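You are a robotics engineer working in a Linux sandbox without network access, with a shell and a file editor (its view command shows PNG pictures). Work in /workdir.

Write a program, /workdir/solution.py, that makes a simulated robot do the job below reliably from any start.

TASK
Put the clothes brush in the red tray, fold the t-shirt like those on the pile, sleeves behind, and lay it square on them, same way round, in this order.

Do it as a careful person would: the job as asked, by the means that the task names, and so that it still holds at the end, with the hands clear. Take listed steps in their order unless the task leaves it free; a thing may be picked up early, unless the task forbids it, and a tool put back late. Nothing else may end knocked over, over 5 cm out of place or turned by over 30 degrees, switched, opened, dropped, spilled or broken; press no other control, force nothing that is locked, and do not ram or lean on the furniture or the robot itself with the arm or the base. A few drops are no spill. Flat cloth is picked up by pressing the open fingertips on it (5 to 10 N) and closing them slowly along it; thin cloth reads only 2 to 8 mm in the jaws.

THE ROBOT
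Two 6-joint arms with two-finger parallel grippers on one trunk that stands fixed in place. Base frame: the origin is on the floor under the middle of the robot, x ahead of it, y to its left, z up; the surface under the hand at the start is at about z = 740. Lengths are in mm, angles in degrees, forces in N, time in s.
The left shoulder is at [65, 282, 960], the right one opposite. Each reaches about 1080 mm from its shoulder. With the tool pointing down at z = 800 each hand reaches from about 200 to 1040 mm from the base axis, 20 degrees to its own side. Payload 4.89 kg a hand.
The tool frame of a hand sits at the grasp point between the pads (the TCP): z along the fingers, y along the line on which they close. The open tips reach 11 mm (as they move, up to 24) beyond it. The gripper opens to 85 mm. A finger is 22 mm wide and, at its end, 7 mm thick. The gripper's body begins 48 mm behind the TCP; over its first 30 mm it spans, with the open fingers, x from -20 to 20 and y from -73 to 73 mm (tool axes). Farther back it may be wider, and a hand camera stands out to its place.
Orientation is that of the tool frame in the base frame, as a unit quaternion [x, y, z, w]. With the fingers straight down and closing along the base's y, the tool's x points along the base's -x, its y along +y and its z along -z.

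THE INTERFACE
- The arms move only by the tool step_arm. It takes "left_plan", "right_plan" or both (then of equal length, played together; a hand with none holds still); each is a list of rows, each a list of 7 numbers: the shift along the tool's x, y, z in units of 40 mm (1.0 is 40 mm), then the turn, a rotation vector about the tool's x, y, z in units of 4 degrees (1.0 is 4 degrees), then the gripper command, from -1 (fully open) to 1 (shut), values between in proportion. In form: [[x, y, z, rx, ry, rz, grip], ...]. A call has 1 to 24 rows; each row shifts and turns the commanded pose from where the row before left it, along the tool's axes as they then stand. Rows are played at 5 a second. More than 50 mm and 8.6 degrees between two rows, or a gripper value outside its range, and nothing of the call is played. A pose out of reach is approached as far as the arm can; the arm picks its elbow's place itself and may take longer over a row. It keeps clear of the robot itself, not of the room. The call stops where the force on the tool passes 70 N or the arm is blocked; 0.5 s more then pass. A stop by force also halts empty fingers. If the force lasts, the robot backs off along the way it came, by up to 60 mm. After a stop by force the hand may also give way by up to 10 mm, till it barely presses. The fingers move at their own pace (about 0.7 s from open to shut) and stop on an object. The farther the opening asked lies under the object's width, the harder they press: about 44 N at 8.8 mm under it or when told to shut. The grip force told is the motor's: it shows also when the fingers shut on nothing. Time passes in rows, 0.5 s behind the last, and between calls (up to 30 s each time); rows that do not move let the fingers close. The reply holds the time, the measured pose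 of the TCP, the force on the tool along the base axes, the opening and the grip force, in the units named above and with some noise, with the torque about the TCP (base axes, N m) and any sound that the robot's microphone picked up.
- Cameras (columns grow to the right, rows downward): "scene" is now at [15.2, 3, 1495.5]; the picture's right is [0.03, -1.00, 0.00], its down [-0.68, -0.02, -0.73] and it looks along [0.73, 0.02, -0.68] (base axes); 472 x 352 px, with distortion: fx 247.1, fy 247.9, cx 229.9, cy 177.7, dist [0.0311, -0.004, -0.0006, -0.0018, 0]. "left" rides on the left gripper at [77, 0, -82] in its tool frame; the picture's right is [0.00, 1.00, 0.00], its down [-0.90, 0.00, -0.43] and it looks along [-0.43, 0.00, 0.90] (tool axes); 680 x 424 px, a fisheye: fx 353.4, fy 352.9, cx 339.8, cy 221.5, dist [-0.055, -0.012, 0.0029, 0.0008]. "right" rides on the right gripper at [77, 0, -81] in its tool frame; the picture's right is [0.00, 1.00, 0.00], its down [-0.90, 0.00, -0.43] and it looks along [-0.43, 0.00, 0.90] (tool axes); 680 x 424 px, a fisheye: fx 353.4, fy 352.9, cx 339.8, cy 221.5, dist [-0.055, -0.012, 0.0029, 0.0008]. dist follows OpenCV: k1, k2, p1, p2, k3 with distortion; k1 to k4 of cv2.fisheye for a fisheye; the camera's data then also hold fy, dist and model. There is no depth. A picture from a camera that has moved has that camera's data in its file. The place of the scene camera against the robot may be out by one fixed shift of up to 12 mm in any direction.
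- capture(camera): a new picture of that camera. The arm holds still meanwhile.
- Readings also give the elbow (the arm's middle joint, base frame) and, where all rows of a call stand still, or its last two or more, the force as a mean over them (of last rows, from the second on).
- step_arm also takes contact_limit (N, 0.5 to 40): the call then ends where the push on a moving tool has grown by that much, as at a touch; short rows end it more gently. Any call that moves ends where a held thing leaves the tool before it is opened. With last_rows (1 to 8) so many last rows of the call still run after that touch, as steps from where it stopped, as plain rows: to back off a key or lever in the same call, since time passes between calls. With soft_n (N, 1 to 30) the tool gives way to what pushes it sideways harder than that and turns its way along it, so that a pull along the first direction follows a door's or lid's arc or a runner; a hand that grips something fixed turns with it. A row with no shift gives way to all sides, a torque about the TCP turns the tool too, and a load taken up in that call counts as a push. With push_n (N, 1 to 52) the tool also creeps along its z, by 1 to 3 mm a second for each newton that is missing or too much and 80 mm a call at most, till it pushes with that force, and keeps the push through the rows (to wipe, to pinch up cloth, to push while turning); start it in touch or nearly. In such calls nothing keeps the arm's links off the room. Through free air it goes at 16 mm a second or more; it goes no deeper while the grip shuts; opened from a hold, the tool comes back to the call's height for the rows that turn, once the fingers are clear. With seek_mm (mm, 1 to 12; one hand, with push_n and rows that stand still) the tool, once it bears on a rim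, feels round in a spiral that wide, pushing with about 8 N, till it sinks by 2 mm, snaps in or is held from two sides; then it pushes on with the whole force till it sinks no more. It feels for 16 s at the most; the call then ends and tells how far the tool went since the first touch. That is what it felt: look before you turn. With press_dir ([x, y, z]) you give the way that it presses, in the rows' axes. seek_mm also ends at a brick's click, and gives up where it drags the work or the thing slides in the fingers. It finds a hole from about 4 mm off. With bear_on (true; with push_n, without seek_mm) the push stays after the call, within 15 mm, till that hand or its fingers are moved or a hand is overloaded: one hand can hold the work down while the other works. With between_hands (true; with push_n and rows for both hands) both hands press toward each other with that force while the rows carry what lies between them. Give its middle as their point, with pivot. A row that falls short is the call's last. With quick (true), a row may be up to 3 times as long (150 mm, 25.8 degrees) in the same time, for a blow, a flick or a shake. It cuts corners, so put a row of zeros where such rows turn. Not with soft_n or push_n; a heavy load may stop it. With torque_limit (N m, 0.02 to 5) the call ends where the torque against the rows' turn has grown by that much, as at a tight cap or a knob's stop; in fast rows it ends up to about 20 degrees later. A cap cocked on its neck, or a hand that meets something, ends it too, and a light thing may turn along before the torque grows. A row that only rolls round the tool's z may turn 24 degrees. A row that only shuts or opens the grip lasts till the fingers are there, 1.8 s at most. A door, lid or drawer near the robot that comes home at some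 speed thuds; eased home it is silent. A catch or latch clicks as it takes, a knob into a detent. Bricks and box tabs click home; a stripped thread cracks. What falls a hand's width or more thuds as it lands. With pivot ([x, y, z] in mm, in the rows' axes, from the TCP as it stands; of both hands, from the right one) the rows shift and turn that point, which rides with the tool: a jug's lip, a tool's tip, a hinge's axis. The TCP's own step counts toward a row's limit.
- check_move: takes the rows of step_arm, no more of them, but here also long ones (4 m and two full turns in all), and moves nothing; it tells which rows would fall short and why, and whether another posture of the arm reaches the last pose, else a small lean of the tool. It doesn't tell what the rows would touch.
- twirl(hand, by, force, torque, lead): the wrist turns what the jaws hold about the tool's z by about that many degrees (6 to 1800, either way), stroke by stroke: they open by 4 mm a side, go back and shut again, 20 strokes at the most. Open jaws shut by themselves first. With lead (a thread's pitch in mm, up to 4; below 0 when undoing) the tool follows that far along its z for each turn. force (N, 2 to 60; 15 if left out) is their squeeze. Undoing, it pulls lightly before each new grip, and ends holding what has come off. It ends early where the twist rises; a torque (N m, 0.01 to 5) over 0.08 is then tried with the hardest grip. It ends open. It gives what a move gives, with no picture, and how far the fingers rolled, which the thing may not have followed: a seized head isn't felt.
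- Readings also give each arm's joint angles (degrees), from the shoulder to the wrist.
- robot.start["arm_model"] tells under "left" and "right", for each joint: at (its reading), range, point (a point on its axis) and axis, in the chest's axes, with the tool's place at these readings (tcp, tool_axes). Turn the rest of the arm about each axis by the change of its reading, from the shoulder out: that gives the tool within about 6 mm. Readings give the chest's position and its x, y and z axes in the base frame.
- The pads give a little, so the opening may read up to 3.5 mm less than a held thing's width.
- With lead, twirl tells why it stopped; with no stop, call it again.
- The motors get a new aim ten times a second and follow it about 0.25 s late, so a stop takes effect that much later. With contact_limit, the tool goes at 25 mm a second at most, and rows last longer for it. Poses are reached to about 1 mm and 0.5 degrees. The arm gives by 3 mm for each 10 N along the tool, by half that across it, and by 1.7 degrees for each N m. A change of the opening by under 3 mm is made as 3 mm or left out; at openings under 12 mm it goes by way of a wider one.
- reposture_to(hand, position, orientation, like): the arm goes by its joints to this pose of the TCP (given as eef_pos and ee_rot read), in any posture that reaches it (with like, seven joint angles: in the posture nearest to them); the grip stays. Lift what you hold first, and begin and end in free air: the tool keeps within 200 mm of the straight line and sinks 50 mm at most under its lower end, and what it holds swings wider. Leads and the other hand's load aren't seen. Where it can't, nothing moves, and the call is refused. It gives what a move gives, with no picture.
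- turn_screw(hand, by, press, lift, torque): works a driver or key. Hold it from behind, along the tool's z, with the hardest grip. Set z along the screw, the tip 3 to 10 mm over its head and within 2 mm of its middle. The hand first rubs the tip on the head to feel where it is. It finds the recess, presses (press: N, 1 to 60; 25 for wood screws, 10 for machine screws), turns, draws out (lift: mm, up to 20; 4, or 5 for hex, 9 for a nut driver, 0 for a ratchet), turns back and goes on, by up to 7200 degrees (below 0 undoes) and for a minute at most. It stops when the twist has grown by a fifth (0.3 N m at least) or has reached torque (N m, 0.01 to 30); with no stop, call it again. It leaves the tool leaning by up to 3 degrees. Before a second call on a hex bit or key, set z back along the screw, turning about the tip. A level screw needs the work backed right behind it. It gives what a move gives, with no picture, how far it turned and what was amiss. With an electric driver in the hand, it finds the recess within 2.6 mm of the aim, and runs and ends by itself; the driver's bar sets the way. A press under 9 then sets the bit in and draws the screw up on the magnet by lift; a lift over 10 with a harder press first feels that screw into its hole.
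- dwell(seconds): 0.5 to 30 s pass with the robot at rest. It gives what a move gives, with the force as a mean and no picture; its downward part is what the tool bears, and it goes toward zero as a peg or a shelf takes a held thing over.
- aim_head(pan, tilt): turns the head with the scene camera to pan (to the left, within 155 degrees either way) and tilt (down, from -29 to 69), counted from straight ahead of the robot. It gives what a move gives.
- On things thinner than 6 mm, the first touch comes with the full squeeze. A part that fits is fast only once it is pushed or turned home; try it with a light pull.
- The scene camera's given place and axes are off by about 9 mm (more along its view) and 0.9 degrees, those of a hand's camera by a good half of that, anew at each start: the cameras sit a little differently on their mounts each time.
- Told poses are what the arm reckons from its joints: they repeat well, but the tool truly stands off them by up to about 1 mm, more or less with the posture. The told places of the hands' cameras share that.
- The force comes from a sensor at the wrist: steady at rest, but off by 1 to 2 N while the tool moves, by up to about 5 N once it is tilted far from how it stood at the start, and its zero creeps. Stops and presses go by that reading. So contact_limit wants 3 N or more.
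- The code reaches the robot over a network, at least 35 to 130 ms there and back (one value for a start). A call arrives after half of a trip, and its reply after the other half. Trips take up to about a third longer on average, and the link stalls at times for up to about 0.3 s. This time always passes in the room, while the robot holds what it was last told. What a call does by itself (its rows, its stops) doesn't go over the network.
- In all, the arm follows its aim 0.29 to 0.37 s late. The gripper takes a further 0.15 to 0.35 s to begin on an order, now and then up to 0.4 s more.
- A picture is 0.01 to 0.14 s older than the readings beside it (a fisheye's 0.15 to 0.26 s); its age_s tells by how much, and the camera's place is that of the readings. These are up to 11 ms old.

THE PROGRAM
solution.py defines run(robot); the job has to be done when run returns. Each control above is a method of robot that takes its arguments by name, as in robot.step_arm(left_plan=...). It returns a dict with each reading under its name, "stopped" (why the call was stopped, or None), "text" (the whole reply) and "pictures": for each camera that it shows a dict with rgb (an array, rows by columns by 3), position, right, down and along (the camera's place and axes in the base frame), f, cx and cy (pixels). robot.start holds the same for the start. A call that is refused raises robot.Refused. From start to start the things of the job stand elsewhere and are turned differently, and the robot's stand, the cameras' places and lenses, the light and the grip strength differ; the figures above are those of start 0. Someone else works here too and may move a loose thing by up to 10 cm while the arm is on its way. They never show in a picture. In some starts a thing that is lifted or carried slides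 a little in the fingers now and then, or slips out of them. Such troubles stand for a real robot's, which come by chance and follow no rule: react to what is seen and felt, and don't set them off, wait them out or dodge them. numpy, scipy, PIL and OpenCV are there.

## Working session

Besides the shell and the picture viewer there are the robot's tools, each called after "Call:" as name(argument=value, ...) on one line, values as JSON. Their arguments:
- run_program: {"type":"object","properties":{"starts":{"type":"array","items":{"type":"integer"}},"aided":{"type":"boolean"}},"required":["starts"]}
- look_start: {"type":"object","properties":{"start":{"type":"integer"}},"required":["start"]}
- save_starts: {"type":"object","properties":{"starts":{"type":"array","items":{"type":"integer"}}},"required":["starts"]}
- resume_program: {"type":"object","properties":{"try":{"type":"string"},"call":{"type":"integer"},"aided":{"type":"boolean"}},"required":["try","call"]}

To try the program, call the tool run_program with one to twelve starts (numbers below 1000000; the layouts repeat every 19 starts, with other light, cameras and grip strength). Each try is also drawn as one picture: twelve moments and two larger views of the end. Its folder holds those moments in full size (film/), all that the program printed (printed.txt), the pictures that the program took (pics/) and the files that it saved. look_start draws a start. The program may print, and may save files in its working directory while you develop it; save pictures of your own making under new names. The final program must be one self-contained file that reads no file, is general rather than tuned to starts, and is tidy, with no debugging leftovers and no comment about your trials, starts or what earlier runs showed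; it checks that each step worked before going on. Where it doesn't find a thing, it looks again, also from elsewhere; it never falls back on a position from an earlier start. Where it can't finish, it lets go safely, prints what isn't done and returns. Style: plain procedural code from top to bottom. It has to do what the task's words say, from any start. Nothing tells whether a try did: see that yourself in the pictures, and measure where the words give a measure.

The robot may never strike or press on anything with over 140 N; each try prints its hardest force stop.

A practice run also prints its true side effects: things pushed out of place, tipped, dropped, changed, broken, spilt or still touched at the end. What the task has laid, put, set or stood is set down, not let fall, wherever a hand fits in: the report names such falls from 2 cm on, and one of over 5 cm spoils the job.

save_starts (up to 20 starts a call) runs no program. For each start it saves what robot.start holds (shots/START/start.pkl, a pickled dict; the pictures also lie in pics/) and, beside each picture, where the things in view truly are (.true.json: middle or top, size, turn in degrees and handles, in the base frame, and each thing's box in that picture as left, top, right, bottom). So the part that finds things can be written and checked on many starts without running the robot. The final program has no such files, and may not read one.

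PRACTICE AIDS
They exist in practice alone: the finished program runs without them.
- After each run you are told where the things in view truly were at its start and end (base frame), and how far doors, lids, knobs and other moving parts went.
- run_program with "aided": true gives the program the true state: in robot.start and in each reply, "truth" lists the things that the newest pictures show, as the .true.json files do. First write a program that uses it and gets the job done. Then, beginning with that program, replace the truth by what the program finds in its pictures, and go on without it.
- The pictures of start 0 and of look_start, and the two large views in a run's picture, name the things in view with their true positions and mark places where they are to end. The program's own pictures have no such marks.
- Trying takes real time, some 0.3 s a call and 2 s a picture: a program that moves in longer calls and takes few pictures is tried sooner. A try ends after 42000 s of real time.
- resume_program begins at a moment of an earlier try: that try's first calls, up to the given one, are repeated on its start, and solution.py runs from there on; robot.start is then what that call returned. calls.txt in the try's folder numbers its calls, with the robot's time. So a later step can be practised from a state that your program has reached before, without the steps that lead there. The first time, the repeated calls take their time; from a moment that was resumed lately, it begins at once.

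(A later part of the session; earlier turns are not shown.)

```bash
cd /workdir/dev; cat src/a_head.py
```

```text
"""Put the clothes brush in the red tray, fold the t-shirt, and lay it square on the pile.

The tray is slid aside to make room, and the pile is slid to where both hands reach it; both are put back at the end.
The crumpled shirt is passed from tip to tip till it hangs by its sleeves, laid out face up, and folded across. Held
along its right fold line, it is then laid on the pile in a zigzag, which folds both sides and the sleeves behind it.

Lengths are in mm and angles in degrees. A flat pose is (x, y, azimuth); a runs along it and b to its left.
"""
import cv2
import numpy as np
from scipy import ndimage, optimize
from scipy.spatial.transform import Rotation as Rot, Slerp

HANDS = ("left", "right")
SIDE = {"left": 1.0, "right": -1.0}
OTHER = {"left": "right", "right": "left"}
X, Y, Z = np.eye(3)
DOWN = np.diag([-1.0, 1.0, -1.0])
OPEN, SHUT = -1.0, 1.0

# The table's top and front edge, and the top of the pile and of a shirt on it.
TABLE, EDGE, PILE_TOP, STACK_TOP = 740.0, 610.0, 779.0, 798.0
GRID = 3.0

# Shapes of the rigid things: half sizes, corner radius, the heights of their outlines, and how they narrow downward.
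PILE = {"half": (182.0, 137.0), "round": 14.0, "top": 777.0, "foot": 745.0, "taper": 0.0}
TRAY = {"half": (92.0, 57.0), "round": 14.0, "top": 774.0, "foot": 742.0, "taper": 9.0}
BRUSH = {"half": (58.0, 18.5), "round": 18.0, "top": 805.0, "foot": 795.0, "taper": 0.0}
TIPPED_BRUSH = {"half": (56.0, 8.0), "round": 7.0, "top": 815.0, "foot": 785.0, "taper": 0.0}

# The shirt: pieces of its outline, its print, and its folds.
SLEEVES = {"left": np.array([(105, 8), (0, 0), (36, -165), (88, -310)], float),
           "right": np.array([(88, 310), (36, 165), (0, 0), (105, -8)], float)}
HEM_CORNERS = {"left": np.array([(310, 6), (0, 0), (0, -200)], float),
               "right": np.array([(0, 200), (0, 0), (310, -6)], float)}
DOT_HUES = ((300, 355), (5, 36), (38, 75), (100, 160), (208, 250))
DOTS_TO_COLLAR = 208.0
HEM_TO_FOLD = 339.0
FOLD_LINE = -146.0
LENGTH, WIDTH = 360.0, 284.0

# Places to work at, chosen by the reach of the arms.
TRAY_ASIDE = np.array([740.0, 880.0, 10.0])
HEM_X, FLAT_Y = 632.0, 130.0
HALF_FOLD = np.array([645.0, 225.0, -4.0])

# No new attempt at the shirt is begun after so many seconds.
PATIENCE = 2400.0

# What is known: the robot, its last reply, the grips asked for, the cameras' errors, and where the things are.
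S = {}


class Trouble(Exception):
    """A step did not go as planned."""


# ---------------------------------------------------------------- geometry

def vec(*numbers):
    return np.array(numbers, float)


def unit(v):
    return v / (np.linalg.norm(v) + 1e-12)


def rot(axis, degrees):
    return Rot.from_rotvec(unit(axis) * np.radians(degrees)).as_matrix()


def heading(degrees):
    return vec(np.cos(np.radians(degrees)), np.sin(np.radians(degrees)), 0)


def azimuth(v):
    return np.degrees(np.arctan2(v[1], v[0]))


def wrap(degrees):
    return (degrees + 180) % 360 - 180


def square(degrees):
    """The azimuth of a thing that looks the same from both ends, taken within 90 degrees of straight ahead."""
    return (degrees + 90) % 180 - 90


def local(P, pose):
    """Points in the axes of a flat pose."""
    return (P[..., :2] - pose[:2]) @ rot(Z, pose[2])[:2, :2]


def world(pose, a, b, z=TABLE):
    return vec(pose[0], pose[1], z) + a * heading(pose[2]) + b * heading(pose[2] + 90)


def outside_of(P, pose, half, radius=0.0):
    """How far points lie outside a rectangle with round corners."""
    d = np.abs(local(P, pose)) - half + radius
    return np.linalg.norm(np.maximum(d, 0), axis=-1) + np.minimum(d.max(-1), 0) - radius


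def off_pile(P):
    return outside_of(P, S["pile"], PILE["half"])


def nearest(P, p):
    return P[np.argmin(np.linalg.norm(P - p, axis=1))]


def farthest(P, way):
    """The tip of the points that lies farthest along a way."""
    reach = P @ way
    return nearest(P, P[reach > reach.max() - 4].mean(0))


# ---------------------------------------------------------------- the arms

def tool(az=0.0, tilt=0.0, spin=0.0):
    """Tool axes that lean from straight down by tilt toward the azimuth az; without spin the jaws close across the lean."""
    return rot(Z, az) @ rot(Y, -tilt) @ DOWN @ rot(Z, spin)


def gap(mm):
    """The gripper command for an opening."""
    return 1.0 - mm / 42.5


def arm_base(h):
    return vec(60, 420 * SIDE[h], 960)


def spare_reach(h, p, R):
    """How much of the arm's length is left at a tool pose; below zero it is out of reach."""
    wrist = p - 242.0 * R[:, 2] - arm_base(h)
    az = azimuth(wrist) + SIDE[h] * np.degrees(np.arcsin(134.0 / max(np.hypot(*wrist[:2]), 135.0)))
    forearm_end = wrist - 100.0 * unit(np.cross(R[:, 2], heading(az + 90)))
    return 817.0 - np.hypot(forearm_end @ heading(az), forearm_end[2])


def within(h, p, R, axis=None):
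    """The pose with the tool leaning outward (about the axis, if given) as little as the arm needs to reach it."""
    across = np.cross((p - arm_base(h)) * vec(1, 1, 0), Z)
    axis = across if axis is None else axis * np.sign(axis @ across)
    leans = [rot(axis, angle) @ R for angle in range(0, 101, 2)]
    return p, leans[np.argmax([min(spare_reach(h, p, Q), 14.0) for Q in leans])]


def reachable(h, p, R):
    """This pose, or one close to it that the arm reaches."""
    if spare_reach(h, p, R) < 4:
        p, R = within(h, p, R)
        p = p + max(4 - spare_reach(h, p, R), 0) * unit(arm_base(h) - p)
    return p, R


def pos(h):
    return np.array(S["reply"][h + "_eef_pos"], float)


def ori(h):
    return Rot.from_quat(S["reply"][h + "_ee_rot"]).as_matrix()


def fingertips(h):
    return pos(h) + 24 * ori(h)[:, 2]


def span():
    return np.linalg.norm(pos("left") - pos("right"))


def opening(h):
    return S["reply"][h + "_opening"]


def holds(h):
    return S["grip"][h] == SHUT and opening(h) > 0.6


def step(plans, **options):
    """One call of step_arm; plans holds the rows of each hand that moves."""
    try:
        S["reply"] = S["robot"].step_arm(**{h + "_plan": rows for h, rows in plans.items()}, **options)
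    except S["robot"].Refused as refusal:
        raise Trouble(f"a move is refused ({refusal})")
    S["grip"].update({h: rows[-1][6] for h, rows in plans.items()})
    return S["reply"]["stopped"] or ""


def rows_for(h, path):
    """Rows that take a hand from where it is through a path of (position, axes, grip)."""
    p, R = pos(h), ori(h)
    rows = []
    for q, Q, grip in path:
        turn = np.degrees(Rot.from_matrix(R.T @ Q).as_rotvec())
        rows.append([float(x) for x in (*R.T @ (q - p) / 40.0, *turn / 4.0, np.clip(grip, -1, 1))])
        p, R = q, Q
    return rows


def between(a, b, t):
    return a[0] + (b[0] - a[0]) * t, Slerp([0, 1], Rot.from_matrix([a[1], b[1]]))(min(t, 1.0)).as_matrix()


def rows_needed(a, b, mm):
    angle = np.degrees(Rot.from_matrix(a[1].T @ b[1]).magnitude())
    return max(np.linalg.norm(b[0] - a[0]) / mm, angle / (0.17 * mm), 0.5)


def plan(frames, mm):
    """Paths of the hands through key frames."""
    hands = [h for h in HANDS if any(h in frame for frame in frames)]
    now = {h: (pos(h), ori(h), S["grip"][h]) for h in hands}
    paths = {h: [now[h]] for h in hands}
    for frame in frames:
        goal = {h: [old if new is None else new for old, new in zip(now[h], (*frame.get(h, ()), None, None, None))]
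                for h in hands}
        n = frame.get("rows") or int(np.ceil(max(rows_needed(now[h], goal[h], frame.get("mm", mm)) for h in hands)))
        for t in np.arange(1, n + 1) / n:
            row = {h: reachable(h, *between(now[h], goal[h], t)) if h in frame else paths[h][-1] for h in hands}
            parts = int(np.ceil(max(rows_needed(paths[h][-1], row[h], 145.0) for h in hands)))
            for h in hands:
                paths[h] += [(*between(paths[h][-1], row[h], (i + 1) / parts), goal[h][2]) for i in range(parts)]
        now = goal
    return {h: path[1:] for h, path in paths.items()}


def go(*frames, **options):
    """Move through key frames, and raise Trouble if a hand loses its hold or, with no options given, doesn't get there.

    A frame gives (position, axes, grip) for each hand that moves; what is None or left out stays as it is.
    Its "mm" is the longest way a row, or its "rows" the number of rows.
    """
    paths = plan(frames, 40.0 if options else 100.0)
    for first in range(0, len(next(iter(paths.values()))), 24):
        parts = {h: path[first:first + 24] for h, path in paths.items()}
        plans = {h: rows_for(h, part) for h, part in parts.items()}
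        rows = np.vstack(list(plans.values()))
        quick = np.linalg.norm(rows[:, :3], axis=1).max() > 1.24 or np.linalg.norm(rows[:, 3:6], axis=1).max() > 2.13
        held = [h for h, part in parts.items() if holds(h) and all(grip == SHUT for _, _, grip in part)]
        stopped = step(plans, **options, **({"quick": True} if quick else {}))
        miss = max(np.linalg.norm(pos(h) - part[-1][0]) for h, part in parts.items())
        log(f"   rows {len(rows) // len(plans)} quick {quick} clock {S['reply']['clock']} miss {miss:.0f}", stopped)  # DEV
        if "left the tool" in stopped or not all(map(holds, held)):
            raise Trouble("the hold is lost")
        if options and stopped:
            return
        if not options and (stopped or miss > 25):
            raise Trouble(stopped or "a hand fell short")


def wait(rows=1):
    """A frame in which both hands stand still."""
    return {"left": (), "right": (), "rows": rows}


def rest(*hands):
    """A frame that takes hands out of the way, open."""
    return {**{h: (vec(560, 20 + 500 * SIDE[h], 1080), tool(0, 10), OPEN) for h in hands}, "mm": 130}


def hover(h, spot, az=0.0, height=250.0):
    """Where a hand that is turned to the azimuth az sees a spot of the table, clear of its own fingers."""
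    p = vec(spot[0], spot[1], TABLE + height)
    for _ in range(8):
        R = within(h, p, tool(az))[1]
        eye, sight = p + R @ vec(77, 0, -82), R @ vec(-0.23, 0, 1)
        p[:2] += 0.35 * (spot[:2] - (eye + sight * (TABLE - eye[2]) / sight[2])[:2])
    return (*within(h, p, tool(az)), OPEN)


def let_go(h, width, rise=110):
    go({h: (None, None, gap(width)), "rows": 1}, {h: (pos(h) + 40 * Z,), "mm": 40}, {h: (pos(h) + rise * Z,)})


def lower_to_touch(h, z):
    """Set down what the hand holds; it should touch with the hand at about the height z."""
    go({h: (vec(*pos(h)[:2], z - 12),)}, contact_limit=4)


def drag(h, p, az, grip, shift, force):
    """Press the fingertips on the point p of a thing and slide it over the table."""
    R = within(h, p + 80 * Z, tool(az), heading(az + 90))[1]
    go({h: (p + 80 * Z, R, grip)}, {h: (p + 32 * Z,), "mm": 30}, {h: (p + (8 if grip == OPEN else 24) * Z,), "mm": 8})
    go({h: (), "rows": 2}, {h: (pos(h) + shift + 3 * unit(shift),), "mm": 18}, push_n=force, press_dir=list(-R[2]))
    step({h: rows_for(h, [(pos(h) + 30 * Z, R, grip)])})
```

```bash
cd /workdir/dev; sed -n 1,420p src/c_job.py
```

```text
# ---------------------------------------------------------------- the brush, the tray and the pile

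def survey():
    """Find the things, and calibrate the hands' cameras on the brush and the tray."""
    S["pile"] = search("pile", pile_in, "right", (850, -370))
    for attempt in range(2):
        S["brush"], level = search("brush", brush_in, "right", S["pile"])
        shape = {**BRUSH, **{k: BRUSH[k] + level - PILE_TOP for k in ("top", "foot")}}
        if calibrate("right", brown, shape, S["brush"]):
            break
    see_pile()
    for attempt in range(2):
        S["tray"] = search("tray", tray_in, "left", (800, 430))[0]
        if calibrate("left", red, TRAY, S["tray"]):
            break
    see_tray()


def grip_brush(h, pose, level):
    """Grip the brush across its back; returns how high the hand is over what the brush lies on."""
    p = vec(*pose[:2], level + 25)
    go({h: (*within(h, p + 80 * Z, tool(square(pose[2])), heading(pose[2] + 90)), gap(72))}, {h: (p + 32 * Z,), "mm": 35})
    go({h: (p,)}, contact_limit=8)
    go({h: (None, None, gap(24)), "rows": 1})
    if not 26 < opening(h) < 50:
        raise Trouble("the brush isn't in the hand")
    return pos(h)[2] - level


def pass_brush(under):
    """Carry the brush low over the table from the right hand's side to the left hand's."""
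    p, low = pos("right"), TABLE + under + 22
    go({"right": (p + 18 * Z,), "mm": 18},
       {"right": (vec(672, p[1], p[2] + 18), tool(75)), "mm": 50},
       {"right": (vec(672, max(p[1], -140), low), tool(90)), "mm": 50},
       {"right": (vec(675, 120, low), tool(60)), "mm": 60},
       {"right": (vec(690, 200, low), tool(30)), "mm": 50})
    lower_to_touch("right", TABLE + under)
    let_go("right", 70)


def set_brush_in(tray):
    """Set the brush down in the tray or, if it meets the tray's rim, back where it lay."""
    p = pos("left")
    go({"left": (p + 55 * Z,), "mm": 30}, {"left": (world(tray, 0, 6, p[2] + 55), tool(square(tray[2]))), "mm": 50})
    lower_to_touch("left", p[2] + 4)
    if pos("left")[2] > p[2] + 26:
        go({"left": (pos("left") + 45 * Z,), "mm": 30}, {"left": (vec(*p[:2], pos("left")[2] + 45),), "mm": 50})
        lower_to_touch("left", p[2])
    let_go("left", 52, 60)


def brush_to_tray():
    spot = S["brush"]
    for attempt in range(10):
        h = "left" if spot[1] > 50 else "right"
        brush, level = search("brush", brush_in, h, spot, 280)
        h = "left" if brush[1] > 50 else "right"
        log("  brush", brush.round(), level, truths("clothes brush"))  # DEV
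        go(rest(OTHER[h]))
        try:
            if level == TABLE and off_pile(brush) < 55:
                drag(h, vec(*brush[:2], TABLE + 38), square(brush[2]), SHUT, 45 * unit(vec(*(brush - S["pile"])[:2], 0)), 6)
            elif h == "right":
                pass_brush(grip_brush(h, brush, level))
            else:
                grip_brush(h, brush, level)
                set_brush_in(S["tray"])
        except Trouble as trouble:
            print(f"Looking for the brush again: {trouble}.")
            let_go(h, 72)
        spot = S["brush"] = pos(h)
        if h == "left" and see_tray():
            return
        if h == "right" and spot[1] > 50:
            go(rest("right"))
    raise Trouble("the brush can't be brought into the tray")


def move_tray(goal):
    """Slide the tray by one of its long walls. Its place is where it is first taken hold of."""
    for wall in (-52, 52) * 3:
        tray = S["tray"]
        try:
            go({"left": (world(tray, 0, wall, 840), tool(tray[2]), gap(32))}, {"left": (world(tray, 0, wall, 803),), "mm": 30})
            go({"left": (world(tray, 0, wall, 783),)}, contact_limit=8)
            go({"left": (None, None, SHUT), "rows": 1})
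            if holds("left"):
                S.setdefault("tray_home", tray)
                go({"left": (world(goal, 0, wall, 785), tool(goal[2])), "mm": 50})
        except Trouble as trouble:
            print(f"Looking for the tray again: {trouble}.")
        let_go("left", 32)
        S["tray"] = pos("left")
        see_tray()
        if np.linalg.norm((S["tray"] - goal)[:2]) < 20 and abs(square(S["tray"][2] - goal[2])) < 20:
            return
    raise Trouble("the tray can't be moved")


def return_tray():
    if "tray_home" in S:
        go(rest("right"))
        see_tray()
        move_tray(S["tray_home"])
        del S["tray_home"]


def slide_pile(goal):
    """Press the open fingertips on the bare pile and slide it to the goal."""
    for attempt in range(5):
        pose = S["pile"]
        if np.linalg.norm(goal - pose[:2]) < 16:
            return
        drag("right", world(pose, 15, 0, PILE["top"]), pose[2], OPEN, vec(*(goal - pose[:2]), 0), 14)
        S["pile"] = vec(*goal, pose[2])
        see_pile()
    raise Trouble("the pile can't be moved")


def fetch_pile(shirt):
    """Bring the pile beside the shirt, where both hands reach all of it."""
    go(rest("left"))
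    pose = see_pile()
    S.setdefault("pile_home", pose)
    clear = [y for y in range(-200, -310, -5) if outside_of(shirt, vec(725, y, pose[2]), PILE["half"]).min() > 14]
    slide_pile(vec(725, max(clear, default=-310)))


def push_pile(way, half, length):
    """Push the pile with the tips of the open fingers, so low that they don't ride up on its lowest shirt."""
    d, R = heading(way), tool(way, 8)
    p = vec(*S["pile"][:2], TABLE + 4) - (half + 10) * d - 11 * R[:, 2]
    go({"right": (p - 35 * d + 130 * Z, R, OPEN)}, {"right": (p - 35 * d + 20 * Z,), "mm": 40}, {"right": (p - 25 * d,), "mm": 12})
    go({"right": (p + length * d, R), "mm": 16})
    say("pushed")  # DEV
    go({"right": (p + (length - 30) * d + 4 * Z,), "mm": 30}, {"right": (p + (length - 40) * d + 130 * Z,)})
    S["pile"] = S["pile"] + length * d


def return_pile():
    """Push the pile back to its place along its own axes, without touching the shirt on top."""
    if "pile_home" not in S:
        return
    for attempt in range(6):
        a, b = local(S["pile_home"], S["pile"])
        if np.hypot(a, b) < 18 + 4 * attempt:
            del S["pile_home"]
            return
        try:
            if abs(b) > 10:
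                push_pile(S["pile"][2] + 90 * np.sign(b), 143, abs(b))
            if a > 10:
                push_pile(S["pile"][2], 186, a + 5)
        except Trouble as trouble:
            print(f"Looking at the pile again: {trouble}.")
            let_go("right", 85)
        see_pile()
    raise Trouble("the pile can't be pushed back")


# ---------------------------------------------------------------- handling cloth

def pinch_axes(h, p, az, tilt=0.0):
    return within(h, p + 58 * Z, tool(az, tilt), heading(az + 90))[1]


def pinch(spots):
    """Press the fingertips on the cloth and close them along it; returns whether all hands hold it.

    spots gives for each hand a point, the azimuth of the ridge to raise, and perhaps a tilt.
    """
    poses = {}
    for h, (p, *lean) in spots.items():
        R = pinch_axes(h, p, *lean)
        poses[h] = (p - 21 * R[:, 2] + (8 + 11 * np.hypot(R[0, 2], R[1, 2])) * Z, R)
    log("  pinch", {h: (p.round(), round(az)) for h, (p, az, *_) in spots.items()})  # DEV
    go({h: (p + 50 * Z, R, gap(50)) for h, (p, R) in poses.items()}, {**poses, "mm": 30})
    grips = [gap(50)] * 2 + np.linspace(gap(50), SHUT, 4).tolist()
    step({h: [[0, 0, 0, 0, 0, 0, grip] for grip in grips] for h in spots}, push_n=7)
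    say("pinched")  # DEV
    return all(holds(h) for h in spots)


def unpinch(*hands):
    go({**{h: (pos(h) + 5 * Z, None, gap(50)) for h in hands}, "rows": 3}, {h: (pos(h) + 60 * Z,) for h in hands})


def pinch_both(spots, least):
    """Pinch till both hands hold cloth at least this thick; a hand that doesn't tries again nearer to the other."""
    inward = unit(spots["right"][0] - spots["left"][0])
    hands = HANDS
    for shift in (0, 8, 16):
        pinch({h: (spots[h][0] + shift * SIDE[h] * inward, *spots[h][1:]) for h in hands})
        hands = [h for h in HANDS if opening(h) < least]
        if not hands:
            return
        unpinch(*hands)
    raise Trouble("not all layers are in the hands")


def carry(h, x, y, z):
    """A pose for a hand that holds cloth, with the pinched ridge pointing at the other hand."""
    return within(h, vec(x, y, z), tool(-90 * SIDE[h]))


def holding(h, p, R):
    """The pose that puts the shut fingertips at p."""
    R = within(h, p - 24 * R[:, 2], R)[1]
    return p - 24 * R[:, 2], R


def stretch(width, x, y, z, mm=100, skew=0):
    """A frame with both hands carrying the cloth this far apart."""
    return {**{h: carry(h, x + skew * SIDE[h], y + 0.5 * width * SIDE[h], z) for h in HANDS}, "mm": mm}


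def tighten(most):
    """Move the hands apart till the cloth between them pulls."""
    way = unit(pos("left") - pos("right"))
    go({**{h: (pos(h) + 0.5 * most * SIDE[h] * way,) for h in HANDS}, "mm": 5}, contact_limit=3)
    say(f"taut {span():.0f}")  # DEV


def lay_down(*hands):
    """Frames in which hands that are low over the table let go of the cloth and rise clear of it."""
    low = {h: vec(*pos(h)[:2], np.clip(TABLE + 60, pos(h)[2] - 50, pos(h)[2])) for h in hands}
    return {**{h: (low[h], None, OPEN) for h in hands}, "rows": 3}, {h: (pos(h) + 100 * Z - 40 * X,) for h in hands}


def withdraw(h):
    """Raise a hand clear of the things and draw it over to its own side; if it is held up, the other arm makes way."""
    for attempt in range(4):
        p = vec(*pos(h)[:2], max(pos(h)[2], 900))
        try:
            go({h: (p,), "mm": 50}, {h: (vec(p[0], SIDE[h] * max(SIDE[h] * p[1], 100), p[2]),)})
            return
        except Trouble:
            go({OTHER[h]: (pos(OTHER[h]) + vec(0, -70 * SIDE[h], 120),)})
    raise Trouble(f"the {h} hand can't be drawn back")


def free_hands():
    """Leave the cloth in one hand at most and take the empty hands out of the way; returns the hand that holds it."""
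    step({h: [[0, 0, 0, 0, 0, 0, S["grip"][h]]] * 3 for h in HANDS})
    holder = "right" if holds("right") else "left"
    for h in HANDS:
        if h != holder or not holds(h):
            go({h: (None, None, gap(50)), "rows": 3})
        withdraw(h)
        if not holds(h):
            go(rest(h))
    return holder if holds(holder) else None


def heap(h):
    """Let the shirt down in the middle of the table from the hand that holds it."""
    halfway = 0.5 * (pos(h) + vec(720, 140, 0))
    go({h: carry(h, *halfway[:2], max(pos(h)[2], 1150))}, {h: carry(h, 720, 140, 1570)}, {h: (), "rows": 3},
       {h: carry(h, 770, 120, 1450)}, {h: carry(h, 900, 80, 850)})
    go(*lay_down(h), rest(h))


def pick_up():
    """Pinch the shirt wherever it lies; if it isn't on the table it is on the pile. Returns the hand."""
    for attempt in range(3):
        try:
            spot, h = search("shirt", shirt_in, "right", (780, 0))
        except Trouble:
            spot, h = world(S["pile"], 0, 0, STACK_TOP), "right"
        go(rest(OTHER[h]), {h: hover(h, spot)})
        if pinch({h: (spot, azimuth(spot - arm_base(h)))}):
            return h
        unpinch(h)
    raise Trouble("the shirt can't be picked up")


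def start_over():
    """Bring the shirt back to the middle of the table and the pile back to its place."""
    heap(free_hands() or pick_up())
    pose = see_pile()
    slide_pile(S.get("pile_home", pose)[:2])


# ---------------------------------------------------------------- opening the shirt out

def take_tip(h, az, pic=None):
    """Pinch the tip of the shirt that points away from the azimuth az. The hand already hovers near it."""
    for attempt in range(4):
        G, shirt, unseen = shirt_map(look(h) if attempt or pic is None else pic)
        tr("tip")  # DEV
        P = G[shirt & can_pinch(h, G)]
        if len(P) < 150:
            go({h: hover(h, pos(h), az, 430)})
            continue
        tip = farthest(P, -heading(az))
        if attempt < 2 and np.linalg.norm(G[unseen] - tip, axis=1).min() < 12:
            go({h: hover(h, tip - 50 * heading(az), az, 300)})
            continue
        inward = unit(P[np.linalg.norm(P - tip, axis=1) < 60].mean(0) - tip)
        if pinch({h: (tip + 24 * inward - 4 * Z, az + np.clip(wrap(azimuth(inward) - az), -40, 40))}):
            return
        go({h: (pos(h) + 30 * Z, None, gap(40))}, {h: hover(h, tip, az)})
    raise Trouble("the shirt's tip can't be pinched")


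def take_tail():
    """Hang the shirt from the right hand, draw it out over the table, and pinch its far end with the left."""
    p, y = pos("right"), 140
    go({"right": carry("right", 0.5 * (p[0] + 720), 0.7 * p[1] + 0.3 * y, 1150), "mm": 120},
       {"right": carry("right", 720, y, 1570), **rest("left")})
    length = np.clip(1.13 * (1570 - lowest_tip(740, y)[2]), 300, 780)
    tr(f"hang {length:.0f}")  # DEV
    go({"right": carry("right", 740, y - 15, TABLE + length + 15), "mm": 130},
       {"right": carry("right", 755, y - 0.6 * length, TABLE + 0.6 * length)},
       {"right": carry("right", 760, y - length - 40, 890), "left": hover("left", vec(750, y - 50), -90)})
    take_tip("left", -90)


def lay_from_both():
    """Hang the shirt between the hands and lay it down away from the robot; returns the hand nearer to its lowest tip."""
    width, y = span(), 200.0
    go(stretch(width - 40, 720, 0.3 * (pos("left") + pos("right"))[1], 1000), stretch(width, 660, y, 1380), wait())
    tip = lowest_tip(670, y)
    drop = np.clip(1402 - tip[2], 300, 620)
    tr(f"diagonal {width:.0f} {drop:.0f} {tip[1] - y:.0f}")  # DEV
    go(stretch(width, 665, y, TABLE + drop + 10), stretch(width, 990, y, TABLE + max(drop - 290, 130), 70),
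       stretch(width - 10, 990, y, TABLE + 130, 70))
    return "left" if tip[1] > y + 20 else "right"


def take_sleeves(az):
    """Pass the shirt's tips between the hands till it lies on its face and each hand holds a sleeve.

    The first tip is the one that points away from the azimuth az. The tip that hangs lowest from a sleeve is a corner
    of the hem, and the other way round. Between these two the free sleeve hangs lowest, nearer to the hem's corner.
    """
    go(rest("left") | {"right": hover("right", vec(800, 0), az, 330)})
    for turn in range(8):
        take_tip("right", 0 if turn else az)
        take_tail()
        h = lay_from_both()
        if span() > 610:
            go(*lay_down(h), {h: hover(h, vec(750, 170), 0, 350), "mm": 130}, wait())
            pic = look(h)
            tr("laid " + h)  # DEV
            sleeve = match(pic, SLEEVES[h], 0, 21, 3.8)
            if sleeve is not None and abs(sleeve[2]) < 13.5 and not shows_print(pic, sleeve, h):
                take_tip(h, sleeve[2] - 25 * SIDE[h], pic)
                return
            go(*lay_down(OTHER[h]), rest("left"))
        else:
            go(*lay_down(*HANDS), rest("left"))
        go({"right": hover("right", vec(750, 90), 0, 330), "mm": 130}, wait())
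    raise Trouble("the shirt doesn't open out")


def lay_flat():
    """Hang the shirt by its sleeves and draw it up over the table's front edge, face up, till its hem is on the table."""
    width = span()
    go(stretch(width - 30, 820, FLAT_Y, 1000), stretch(width - 10, 650, FLAT_Y, 1340))
    tighten(max(770 - width, 20))
    width = span() - 10
    look("scene"); tr("sleeves")  # DEV
    if not 610 < width < 745:
        raise Trouble("the shirt doesn't hang by its sleeves")
    path = ((560, 580, 45), (555, 440, 45), (985, 190, 55), (1028, 100, 40))
    go(*[stretch(width, x, FLAT_Y, TABLE + height, mm, skew=10) for x, height, mm in path])
    for attempt in range(3):
        P = silhouette(ground(TABLE, GRID))
        short = {h: HEM_X - P[SIDE[h] * (P[:, 1] - P[:, 1].mean()) > 0, 0].min() for h in HANDS}
        tr(f"hem {short['left']:.0f} {short['right']:.0f} hands {pos('left')[0]:.0f} {pos('right')[0]:.0f}")  # DEV
        if max(short.values()) < 10:
            break
        go({**{h: carry(h, *(pos(h) + np.clip(0.8 * short[h], 0, 80) * X)) for h in HANDS}, "mm": 30})
    go(*lay_down(*HANDS))


# ---------------------------------------------------------------- folding

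def take_cross_fold():
    """Pinch the two side seams where the cross fold is to be; returns how far the hands are turned toward each other."""
    go({**{h: hover(h, vec(720, FLAT_Y + 200 * SIDE[h]), 0, 300) for h in HANDS}, "mm": 130}, wait())
    corners = {h: match(look(h), HEM_CORNERS[h], 0, 24, 3.0) for h in HANDS}
    tr("flat")  # DEV
    if any(corner is None or corner[0] < EDGE - 16 for corner in corners.values()):
        raise Trouble("a corner of the hem isn't seen on the table")
    spots = {h: on_cloth(corners[h], HEM_TO_FOLD, -16 * SIDE[h]) for h in HANDS}
    line = spots["left"] - spots["right"]
    if not 400 < np.linalg.norm(line) < 470:
        raise Trouble("the shirt doesn't lie open")
    for slant in (60, 50, 40, 30, 20):
        turns = {h: azimuth(line) - 90 - slant * SIDE[h] for h in HANDS}
        if all(-pinch_axes(h, spots[h], turns[h])[2, 2] > np.cos(np.radians(29)) for h in HANDS):
            pinch_both({h: (spots[h], turns[h]) for h in HANDS}, 1.2)
            return slant
    raise Trouble("the side seams lie too far away")


def fold_across(slant):
    """Lift the shirt by its cross fold and lay it down toward the robot, with the hem under the chest."""
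    def at(pose, a, height, mm):
        tips = {h: world(pose, a, SIDE[h] * width / 2, TABLE + height) for h in HANDS}
        return {**{h: holding(h, tips[h], tool(pose[2] - slant * SIDE[h])) for h in HANDS}, "mm": mm}

    line = fingertips("left") - fingertips("right")
    width = np.linalg.norm(line) - 8
    lying = vec(*(fingertips("right") + line / 2)[:2], azimuth(line) - 90)
    go(at(lying, -20, 200, 70), at(HALF_FOLD, 360, LENGTH + 70, 70))
    tighten(60)
    width = np.linalg.norm(fingertips("left") - fingertips("right")) - 8
    look("scene"); tr("across")  # DEV
    path = ((425, LENGTH + 5, 30), (405, 315, 25), (300, 300, 30), (0, 12, 40))
    go(*[at(HALF_FOLD, *point) for point in path])
    back = -heading(HALF_FOLD[2])
    go({**{h: (pos(h) + 8 * back, None, gap(50)) for h in HANDS}, "rows": 3},
       {**{h: (pos(h) + 20 * back + 70 * Z,) for h in HANDS}, "mm": 35},
       rest("right") | {"left": hover("left", world(HALF_FOLD, 150, -40), 0, 400)}, wait())
```

```bash
cd /workdir/dev; sed -n 420,610p src/c_job.py; cat src/d_dev.py
```

```text
def measure_half():
    """Measure the half-folded shirt; None if the fold is off.

    Returns the points that it covers, where to pinch its right fold line, and where along the pile the middle between
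    these pinches belongs. The far pinch is close to the shoulder, or the collar would curl over, but still on the hem.
    """
    pic = look("left")
    tr("half")  # DEV
    chest = print_pose(pic, TABLE + 8, on_pile=False)
    if chest is None:
        raise Trouble("the print isn't seen on top")
    G, shirt, _ = shirt_map(pic, TABLE + 8)
    P = G[shirt]
    right, left = (edge_along(P, world(chest, 0, b, TABLE + 8), -heading(chest[2])) for b in (FOLD_LINE, -FOLD_LINE))
    skew = wrap(azimuth(left - right) - 90 - chest[2])
    chest[2] += skew / 2
    length = DOTS_TO_COLLAR - local((left + right) / 2, chest)[0]
    hem_out = local(P, chest)[:, 0].max() - DOTS_TO_COLLAR
    log("  half: chest", local(chest, HALF_FOLD).round(), (chest[2] - HALF_FOLD[2]).round(1), "skew", skew.round(1), "length", length.round(), "extent", local(P, chest).min(0).round(), local(P, chest).max(0).round())  # DEV
    if abs(length - LENGTH) > 12 or abs(skew) > 6 or hem_out > 10:
        print(f"The cross fold is off: {length:.0f} mm long, {skew:.0f} degrees askew, hem {hem_out:.0f} mm out.")
        return None
    inset = max(62, length - 298)
    ends = {"left": world(chest, local(right, chest)[0] + 22, FOLD_LINE), "right": world(chest, DOTS_TO_COLLAR - inset, FOLD_LINE)}
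    return P, ends, 18 - inset / 2


def fold_in_half():
    """Open the shirt out and fold it across; if the fold is off, begin again at the sleeve on the right."""
    for az in (0, 90, 90):
        stage("take_sleeves")  # DEV
        take_sleeves(az)
        stage("lay_flat")  # DEV
        lay_flat()
        stage("cross fold")  # DEV
        fold_across(take_cross_fold())
        half = measure_half()
        if half is not None:
            return half
        give_up_early(0)  # DEV
    raise Trouble("the cross fold doesn't come out right")


def take_fold_line(ends):
    """Pinch all layers at both ends of the right fold line: the left hand at the cross fold, the right by the shoulder."""
    az = azimuth(ends["right"] - ends["left"])
    go({"left": (ends["left"] + vec(-60, 80, 200), tool(az, 22), gap(50)),
        "right": (*within("right", ends["right"] + vec(0, -60, 200), tool(az)), gap(50))})
    pinch_both({"left": (ends["left"], az, 22), "right": (ends["right"], az)}, 4.2)


def fold_sides(middle):
    """Lay the shirt's left side on the pile face down, turn back over it, and set the right fold on the pile's edge."""
    def at(pose, b, z, mm):
        axes = {"left": tool(pose[2], 10), "right": rot(heading(pose[2]), 15) @ tool(pose[2])}
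        return {**{h: holding(h, world(pose, middle - SIDE[h] * length / 2, b - 3 * SIDE[h], z), axes[h]) for h in HANDS}, "mm": mm}

    pile = S["pile"]
    line = fingertips("right") - fingertips("left")
    length = np.linalg.norm(line) - 5
    lying = vec(*(fingertips("left") + line / 2 - middle * unit(line))[:2], azimuth(line))
    go(at(lying, 10, TABLE + 150, 50), at(lying, -40, TABLE + 420, 70), at(vec(750, -50, -10), 0, PILE_TOP + 550, 70))
    tighten(50)
    length = np.linalg.norm(fingertips("left") - fingertips("right")) - 11
    look("scene"); tr("line")  # DEV
    go(at(pile, -76, PILE_TOP + 545, 40), wait(4))
    for path in (((-72, 499, 20), (78, 372, 40), (194, 253, 30)), ((13 - WIDTH / 2, 12, 35),)):
        go(*[at(pile, b, PILE_TOP + height, mm) for b, height, mm in path])
    out = heading(pile[2] - 90)
    go({**{h: (pos(h) + 14 * out, None, gap(40)) for h in HANDS}, "rows": 3},
       {"right": (pos("right") + 20 * out + 70 * Z,), "mm": 35}, {"right": (pos("right") + 120 * out + 260 * Z,)})
    go({"left": (pos("left") + 6 * out + 70 * Z,), "mm": 35})
    withdraw("left")
    go(rest("left"))


def press_flat():
    """Pat the folded shirt down with the open fingertips, row by row, which sets its folds."""
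    pile = S["pile"]
    for i, b in enumerate((118, 66, 6, -58, -118)):
        frames = []
        for a in (-135, -25, 85)[::(-1) ** i]:
            above, on = ((world(pile, a, b, PILE_TOP + height), tool(pile[2] + 90), gap(50)) for height in (80, 29))
            frames += [{"right": above}, {"right": on, "rows": 2}, {"right": on, "rows": 2}, {"right": above, "rows": 2}]
        go(*frames)


def check_stack():
    """Measure the folded shirt against the pile under it, and look for tucks.

    Hard light deepens every wrinkle, so the limit for their shadows grows each time that it is passed.
    """
    pile = S["pile"]
    pic = view("right", pile[:2] - (70, 0))
    tr("stack")  # DEV
    chest = print_pose(pic, STACK_TOP, on_pile=True)
    if chest is None:
        raise Trouble("the print isn't seen on top of the pile")
    a, b = np.arange(-260, 261, 2.0), np.arange(-220, 221, 2.0)
    stack = largest(sample(cloth(pic), project(pic, patch(pile, a, b, STACK_TOP))))
    A, B = np.meshgrid(a, b, indexing="ij")
    left, right = (np.where(stack, side * B, 0).max(1)[np.abs(a + 15) < 150] for side in (1, -1))
    near = np.where(stack, -A, 0).max(0)[np.abs(b) < 125]
    far = np.where(stack, A, 0).max()
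    over = max(left.max() - WIDTH / 2, right.max() - WIDTH / 2, near.max() - 183, far - 180)
    bulge = max(edge.max() - np.median(edge) for edge in (left, right, near))
    shift = local(chest, pile) - (-27, 0)
    turn = wrap(chest[2] - pile[2])
    log("  stack: left", np.median(left), left.max(), "right", np.median(right), right.max(), "near", np.median(near), near.max(), "far", far, "shift", shift.round(), "turn", turn.round(1))  # DEV
    measures = f"{np.abs(shift).max():.0f} mm off centre, {turn:.0f} degrees askew, edges up to {over:.0f} mm out"
    if over > 19 or bulge > 14 or left.max() + right.max() > WIDTH + 24 or np.abs(shift).max() > 18 or abs(turn) > 6:
        raise Trouble(f"the shirt isn't neat on the pile ({measures})")
    log("  creases", creases(pic, chest))  # DEV
    if creases(pic, chest) > S["crease_limit"]:
        S["crease_limit"] *= 2
        raise Trouble("the shirt isn't smooth round its collar")
    print(f"The shirt lies folded on the pile: {measures}.")


def fold_shirt():
    shirt, ends, middle = fold_in_half()
    stage("fetch_pile")  # DEV
    fetch_pile(shirt)
    take_fold_line(ends)
    stage("fold_sides")  # DEV
    fold_sides(middle)
    look("scene"); tr("unpressed")  # DEV
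    press_flat()
    check_stack()


def fold_till_neat():
    for attempt in range(12):
        try:
            if attempt:
                start_over()
            fold_shirt()
            return
        except Trouble as trouble:
            print(f"The shirt isn't done yet: {trouble}.")
            say("TROUBLE"); look("scene"); tr("trouble"); give_up_early(attempt)  # DEV
        if S["reply"]["clock"] > PATIENCE:
            break
    raise Trouble("the shirt doesn't come out neat")


# ---------------------------------------------------------------- the job

def clear_hands():
    """Put down what the hands still hold, and take them out of the way."""
    holder = free_hands()
    if holder:
        heap(holder)


def check_brush():
    if not see_tray():
        brush_to_tray()


def run(robot):
    S.clear()
    S.update(robot=robot, reply=robot.start, grip={h: OPEN for h in HANDS}, mount={}, crease_limit=250.0)
    undone = ["the brush isn't in the tray", "the shirt isn't neatly folded on the pile"]
    try:
        survey()
        brush_to_tray()
        undone.pop(0)
        calibrate_scene()
        move_tray(TRAY_ASIDE)
        fold_till_neat()
        undone.pop(0)
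    except Trouble as trouble:
        print(f"Giving up: {trouble}.")
    closing = [(clear_hands, "the hands aren't clear"), (return_pile, "the pile isn't back in its place"),
               (return_tray, "the tray isn't back in its place")]
    if not undone:
        closing.append((check_brush, "the brush isn't in the tray"))
    for action, failure in closing + closing[:1]:
        stage(action.__name__)  # DEV
        try:
            action()
        except Trouble as trouble:
            undone.append(f"{failure} ({trouble})")
    look("scene"); tr("end")  # DEV
    print("Not done: " + "; ".join(undone) + "." if undone else "Done.")


import time, builtins
T0 = time.time()
np.set_printoptions(suppress=True, linewidth=200)


def log(*a):
    with open("log.txt", "a") as f:
        f.write(" ".join(str(x) for x in a) + "\n")


def print(*a):
    log(">>", *a)
    builtins.print(*a)


def truths(name):
    return [(t["centre"], square(t["yaw"] + 90)) for t in S.get("truth") or [] if t["name"] == name]


def say(tag):
    r = S["reply"]
    log(f"[{tag}] clock {r['clock']}", *(f"| {h[0]} {r[h+'_eef_pos']} F {r[h+'_wrist_force']} o {r[h+'_opening']}" for h in HANDS), r["stopped"] or "")


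def tr(tag):
    for t in S.get("truth") or []:
        if t["name"] == "teal t-shirt":
            f = lambda k: np.round(t[k]).astype(int).tolist()
            log("  truth", tag, "H1 H2 S1 S2", f("own_corners"), "neck", f("neck"), "open", t["lies_open"], "top", t["top_z"], "corners", f("corners"))


def stage(name):
    log("STEP", name, "clock", S["reply"]["clock"], "real", round(time.time() - T0))


def give_up_early(attempt):
    if attempt >= 2 or time.time() - T0 > 3800:
        raise Trouble("dev limit")
```

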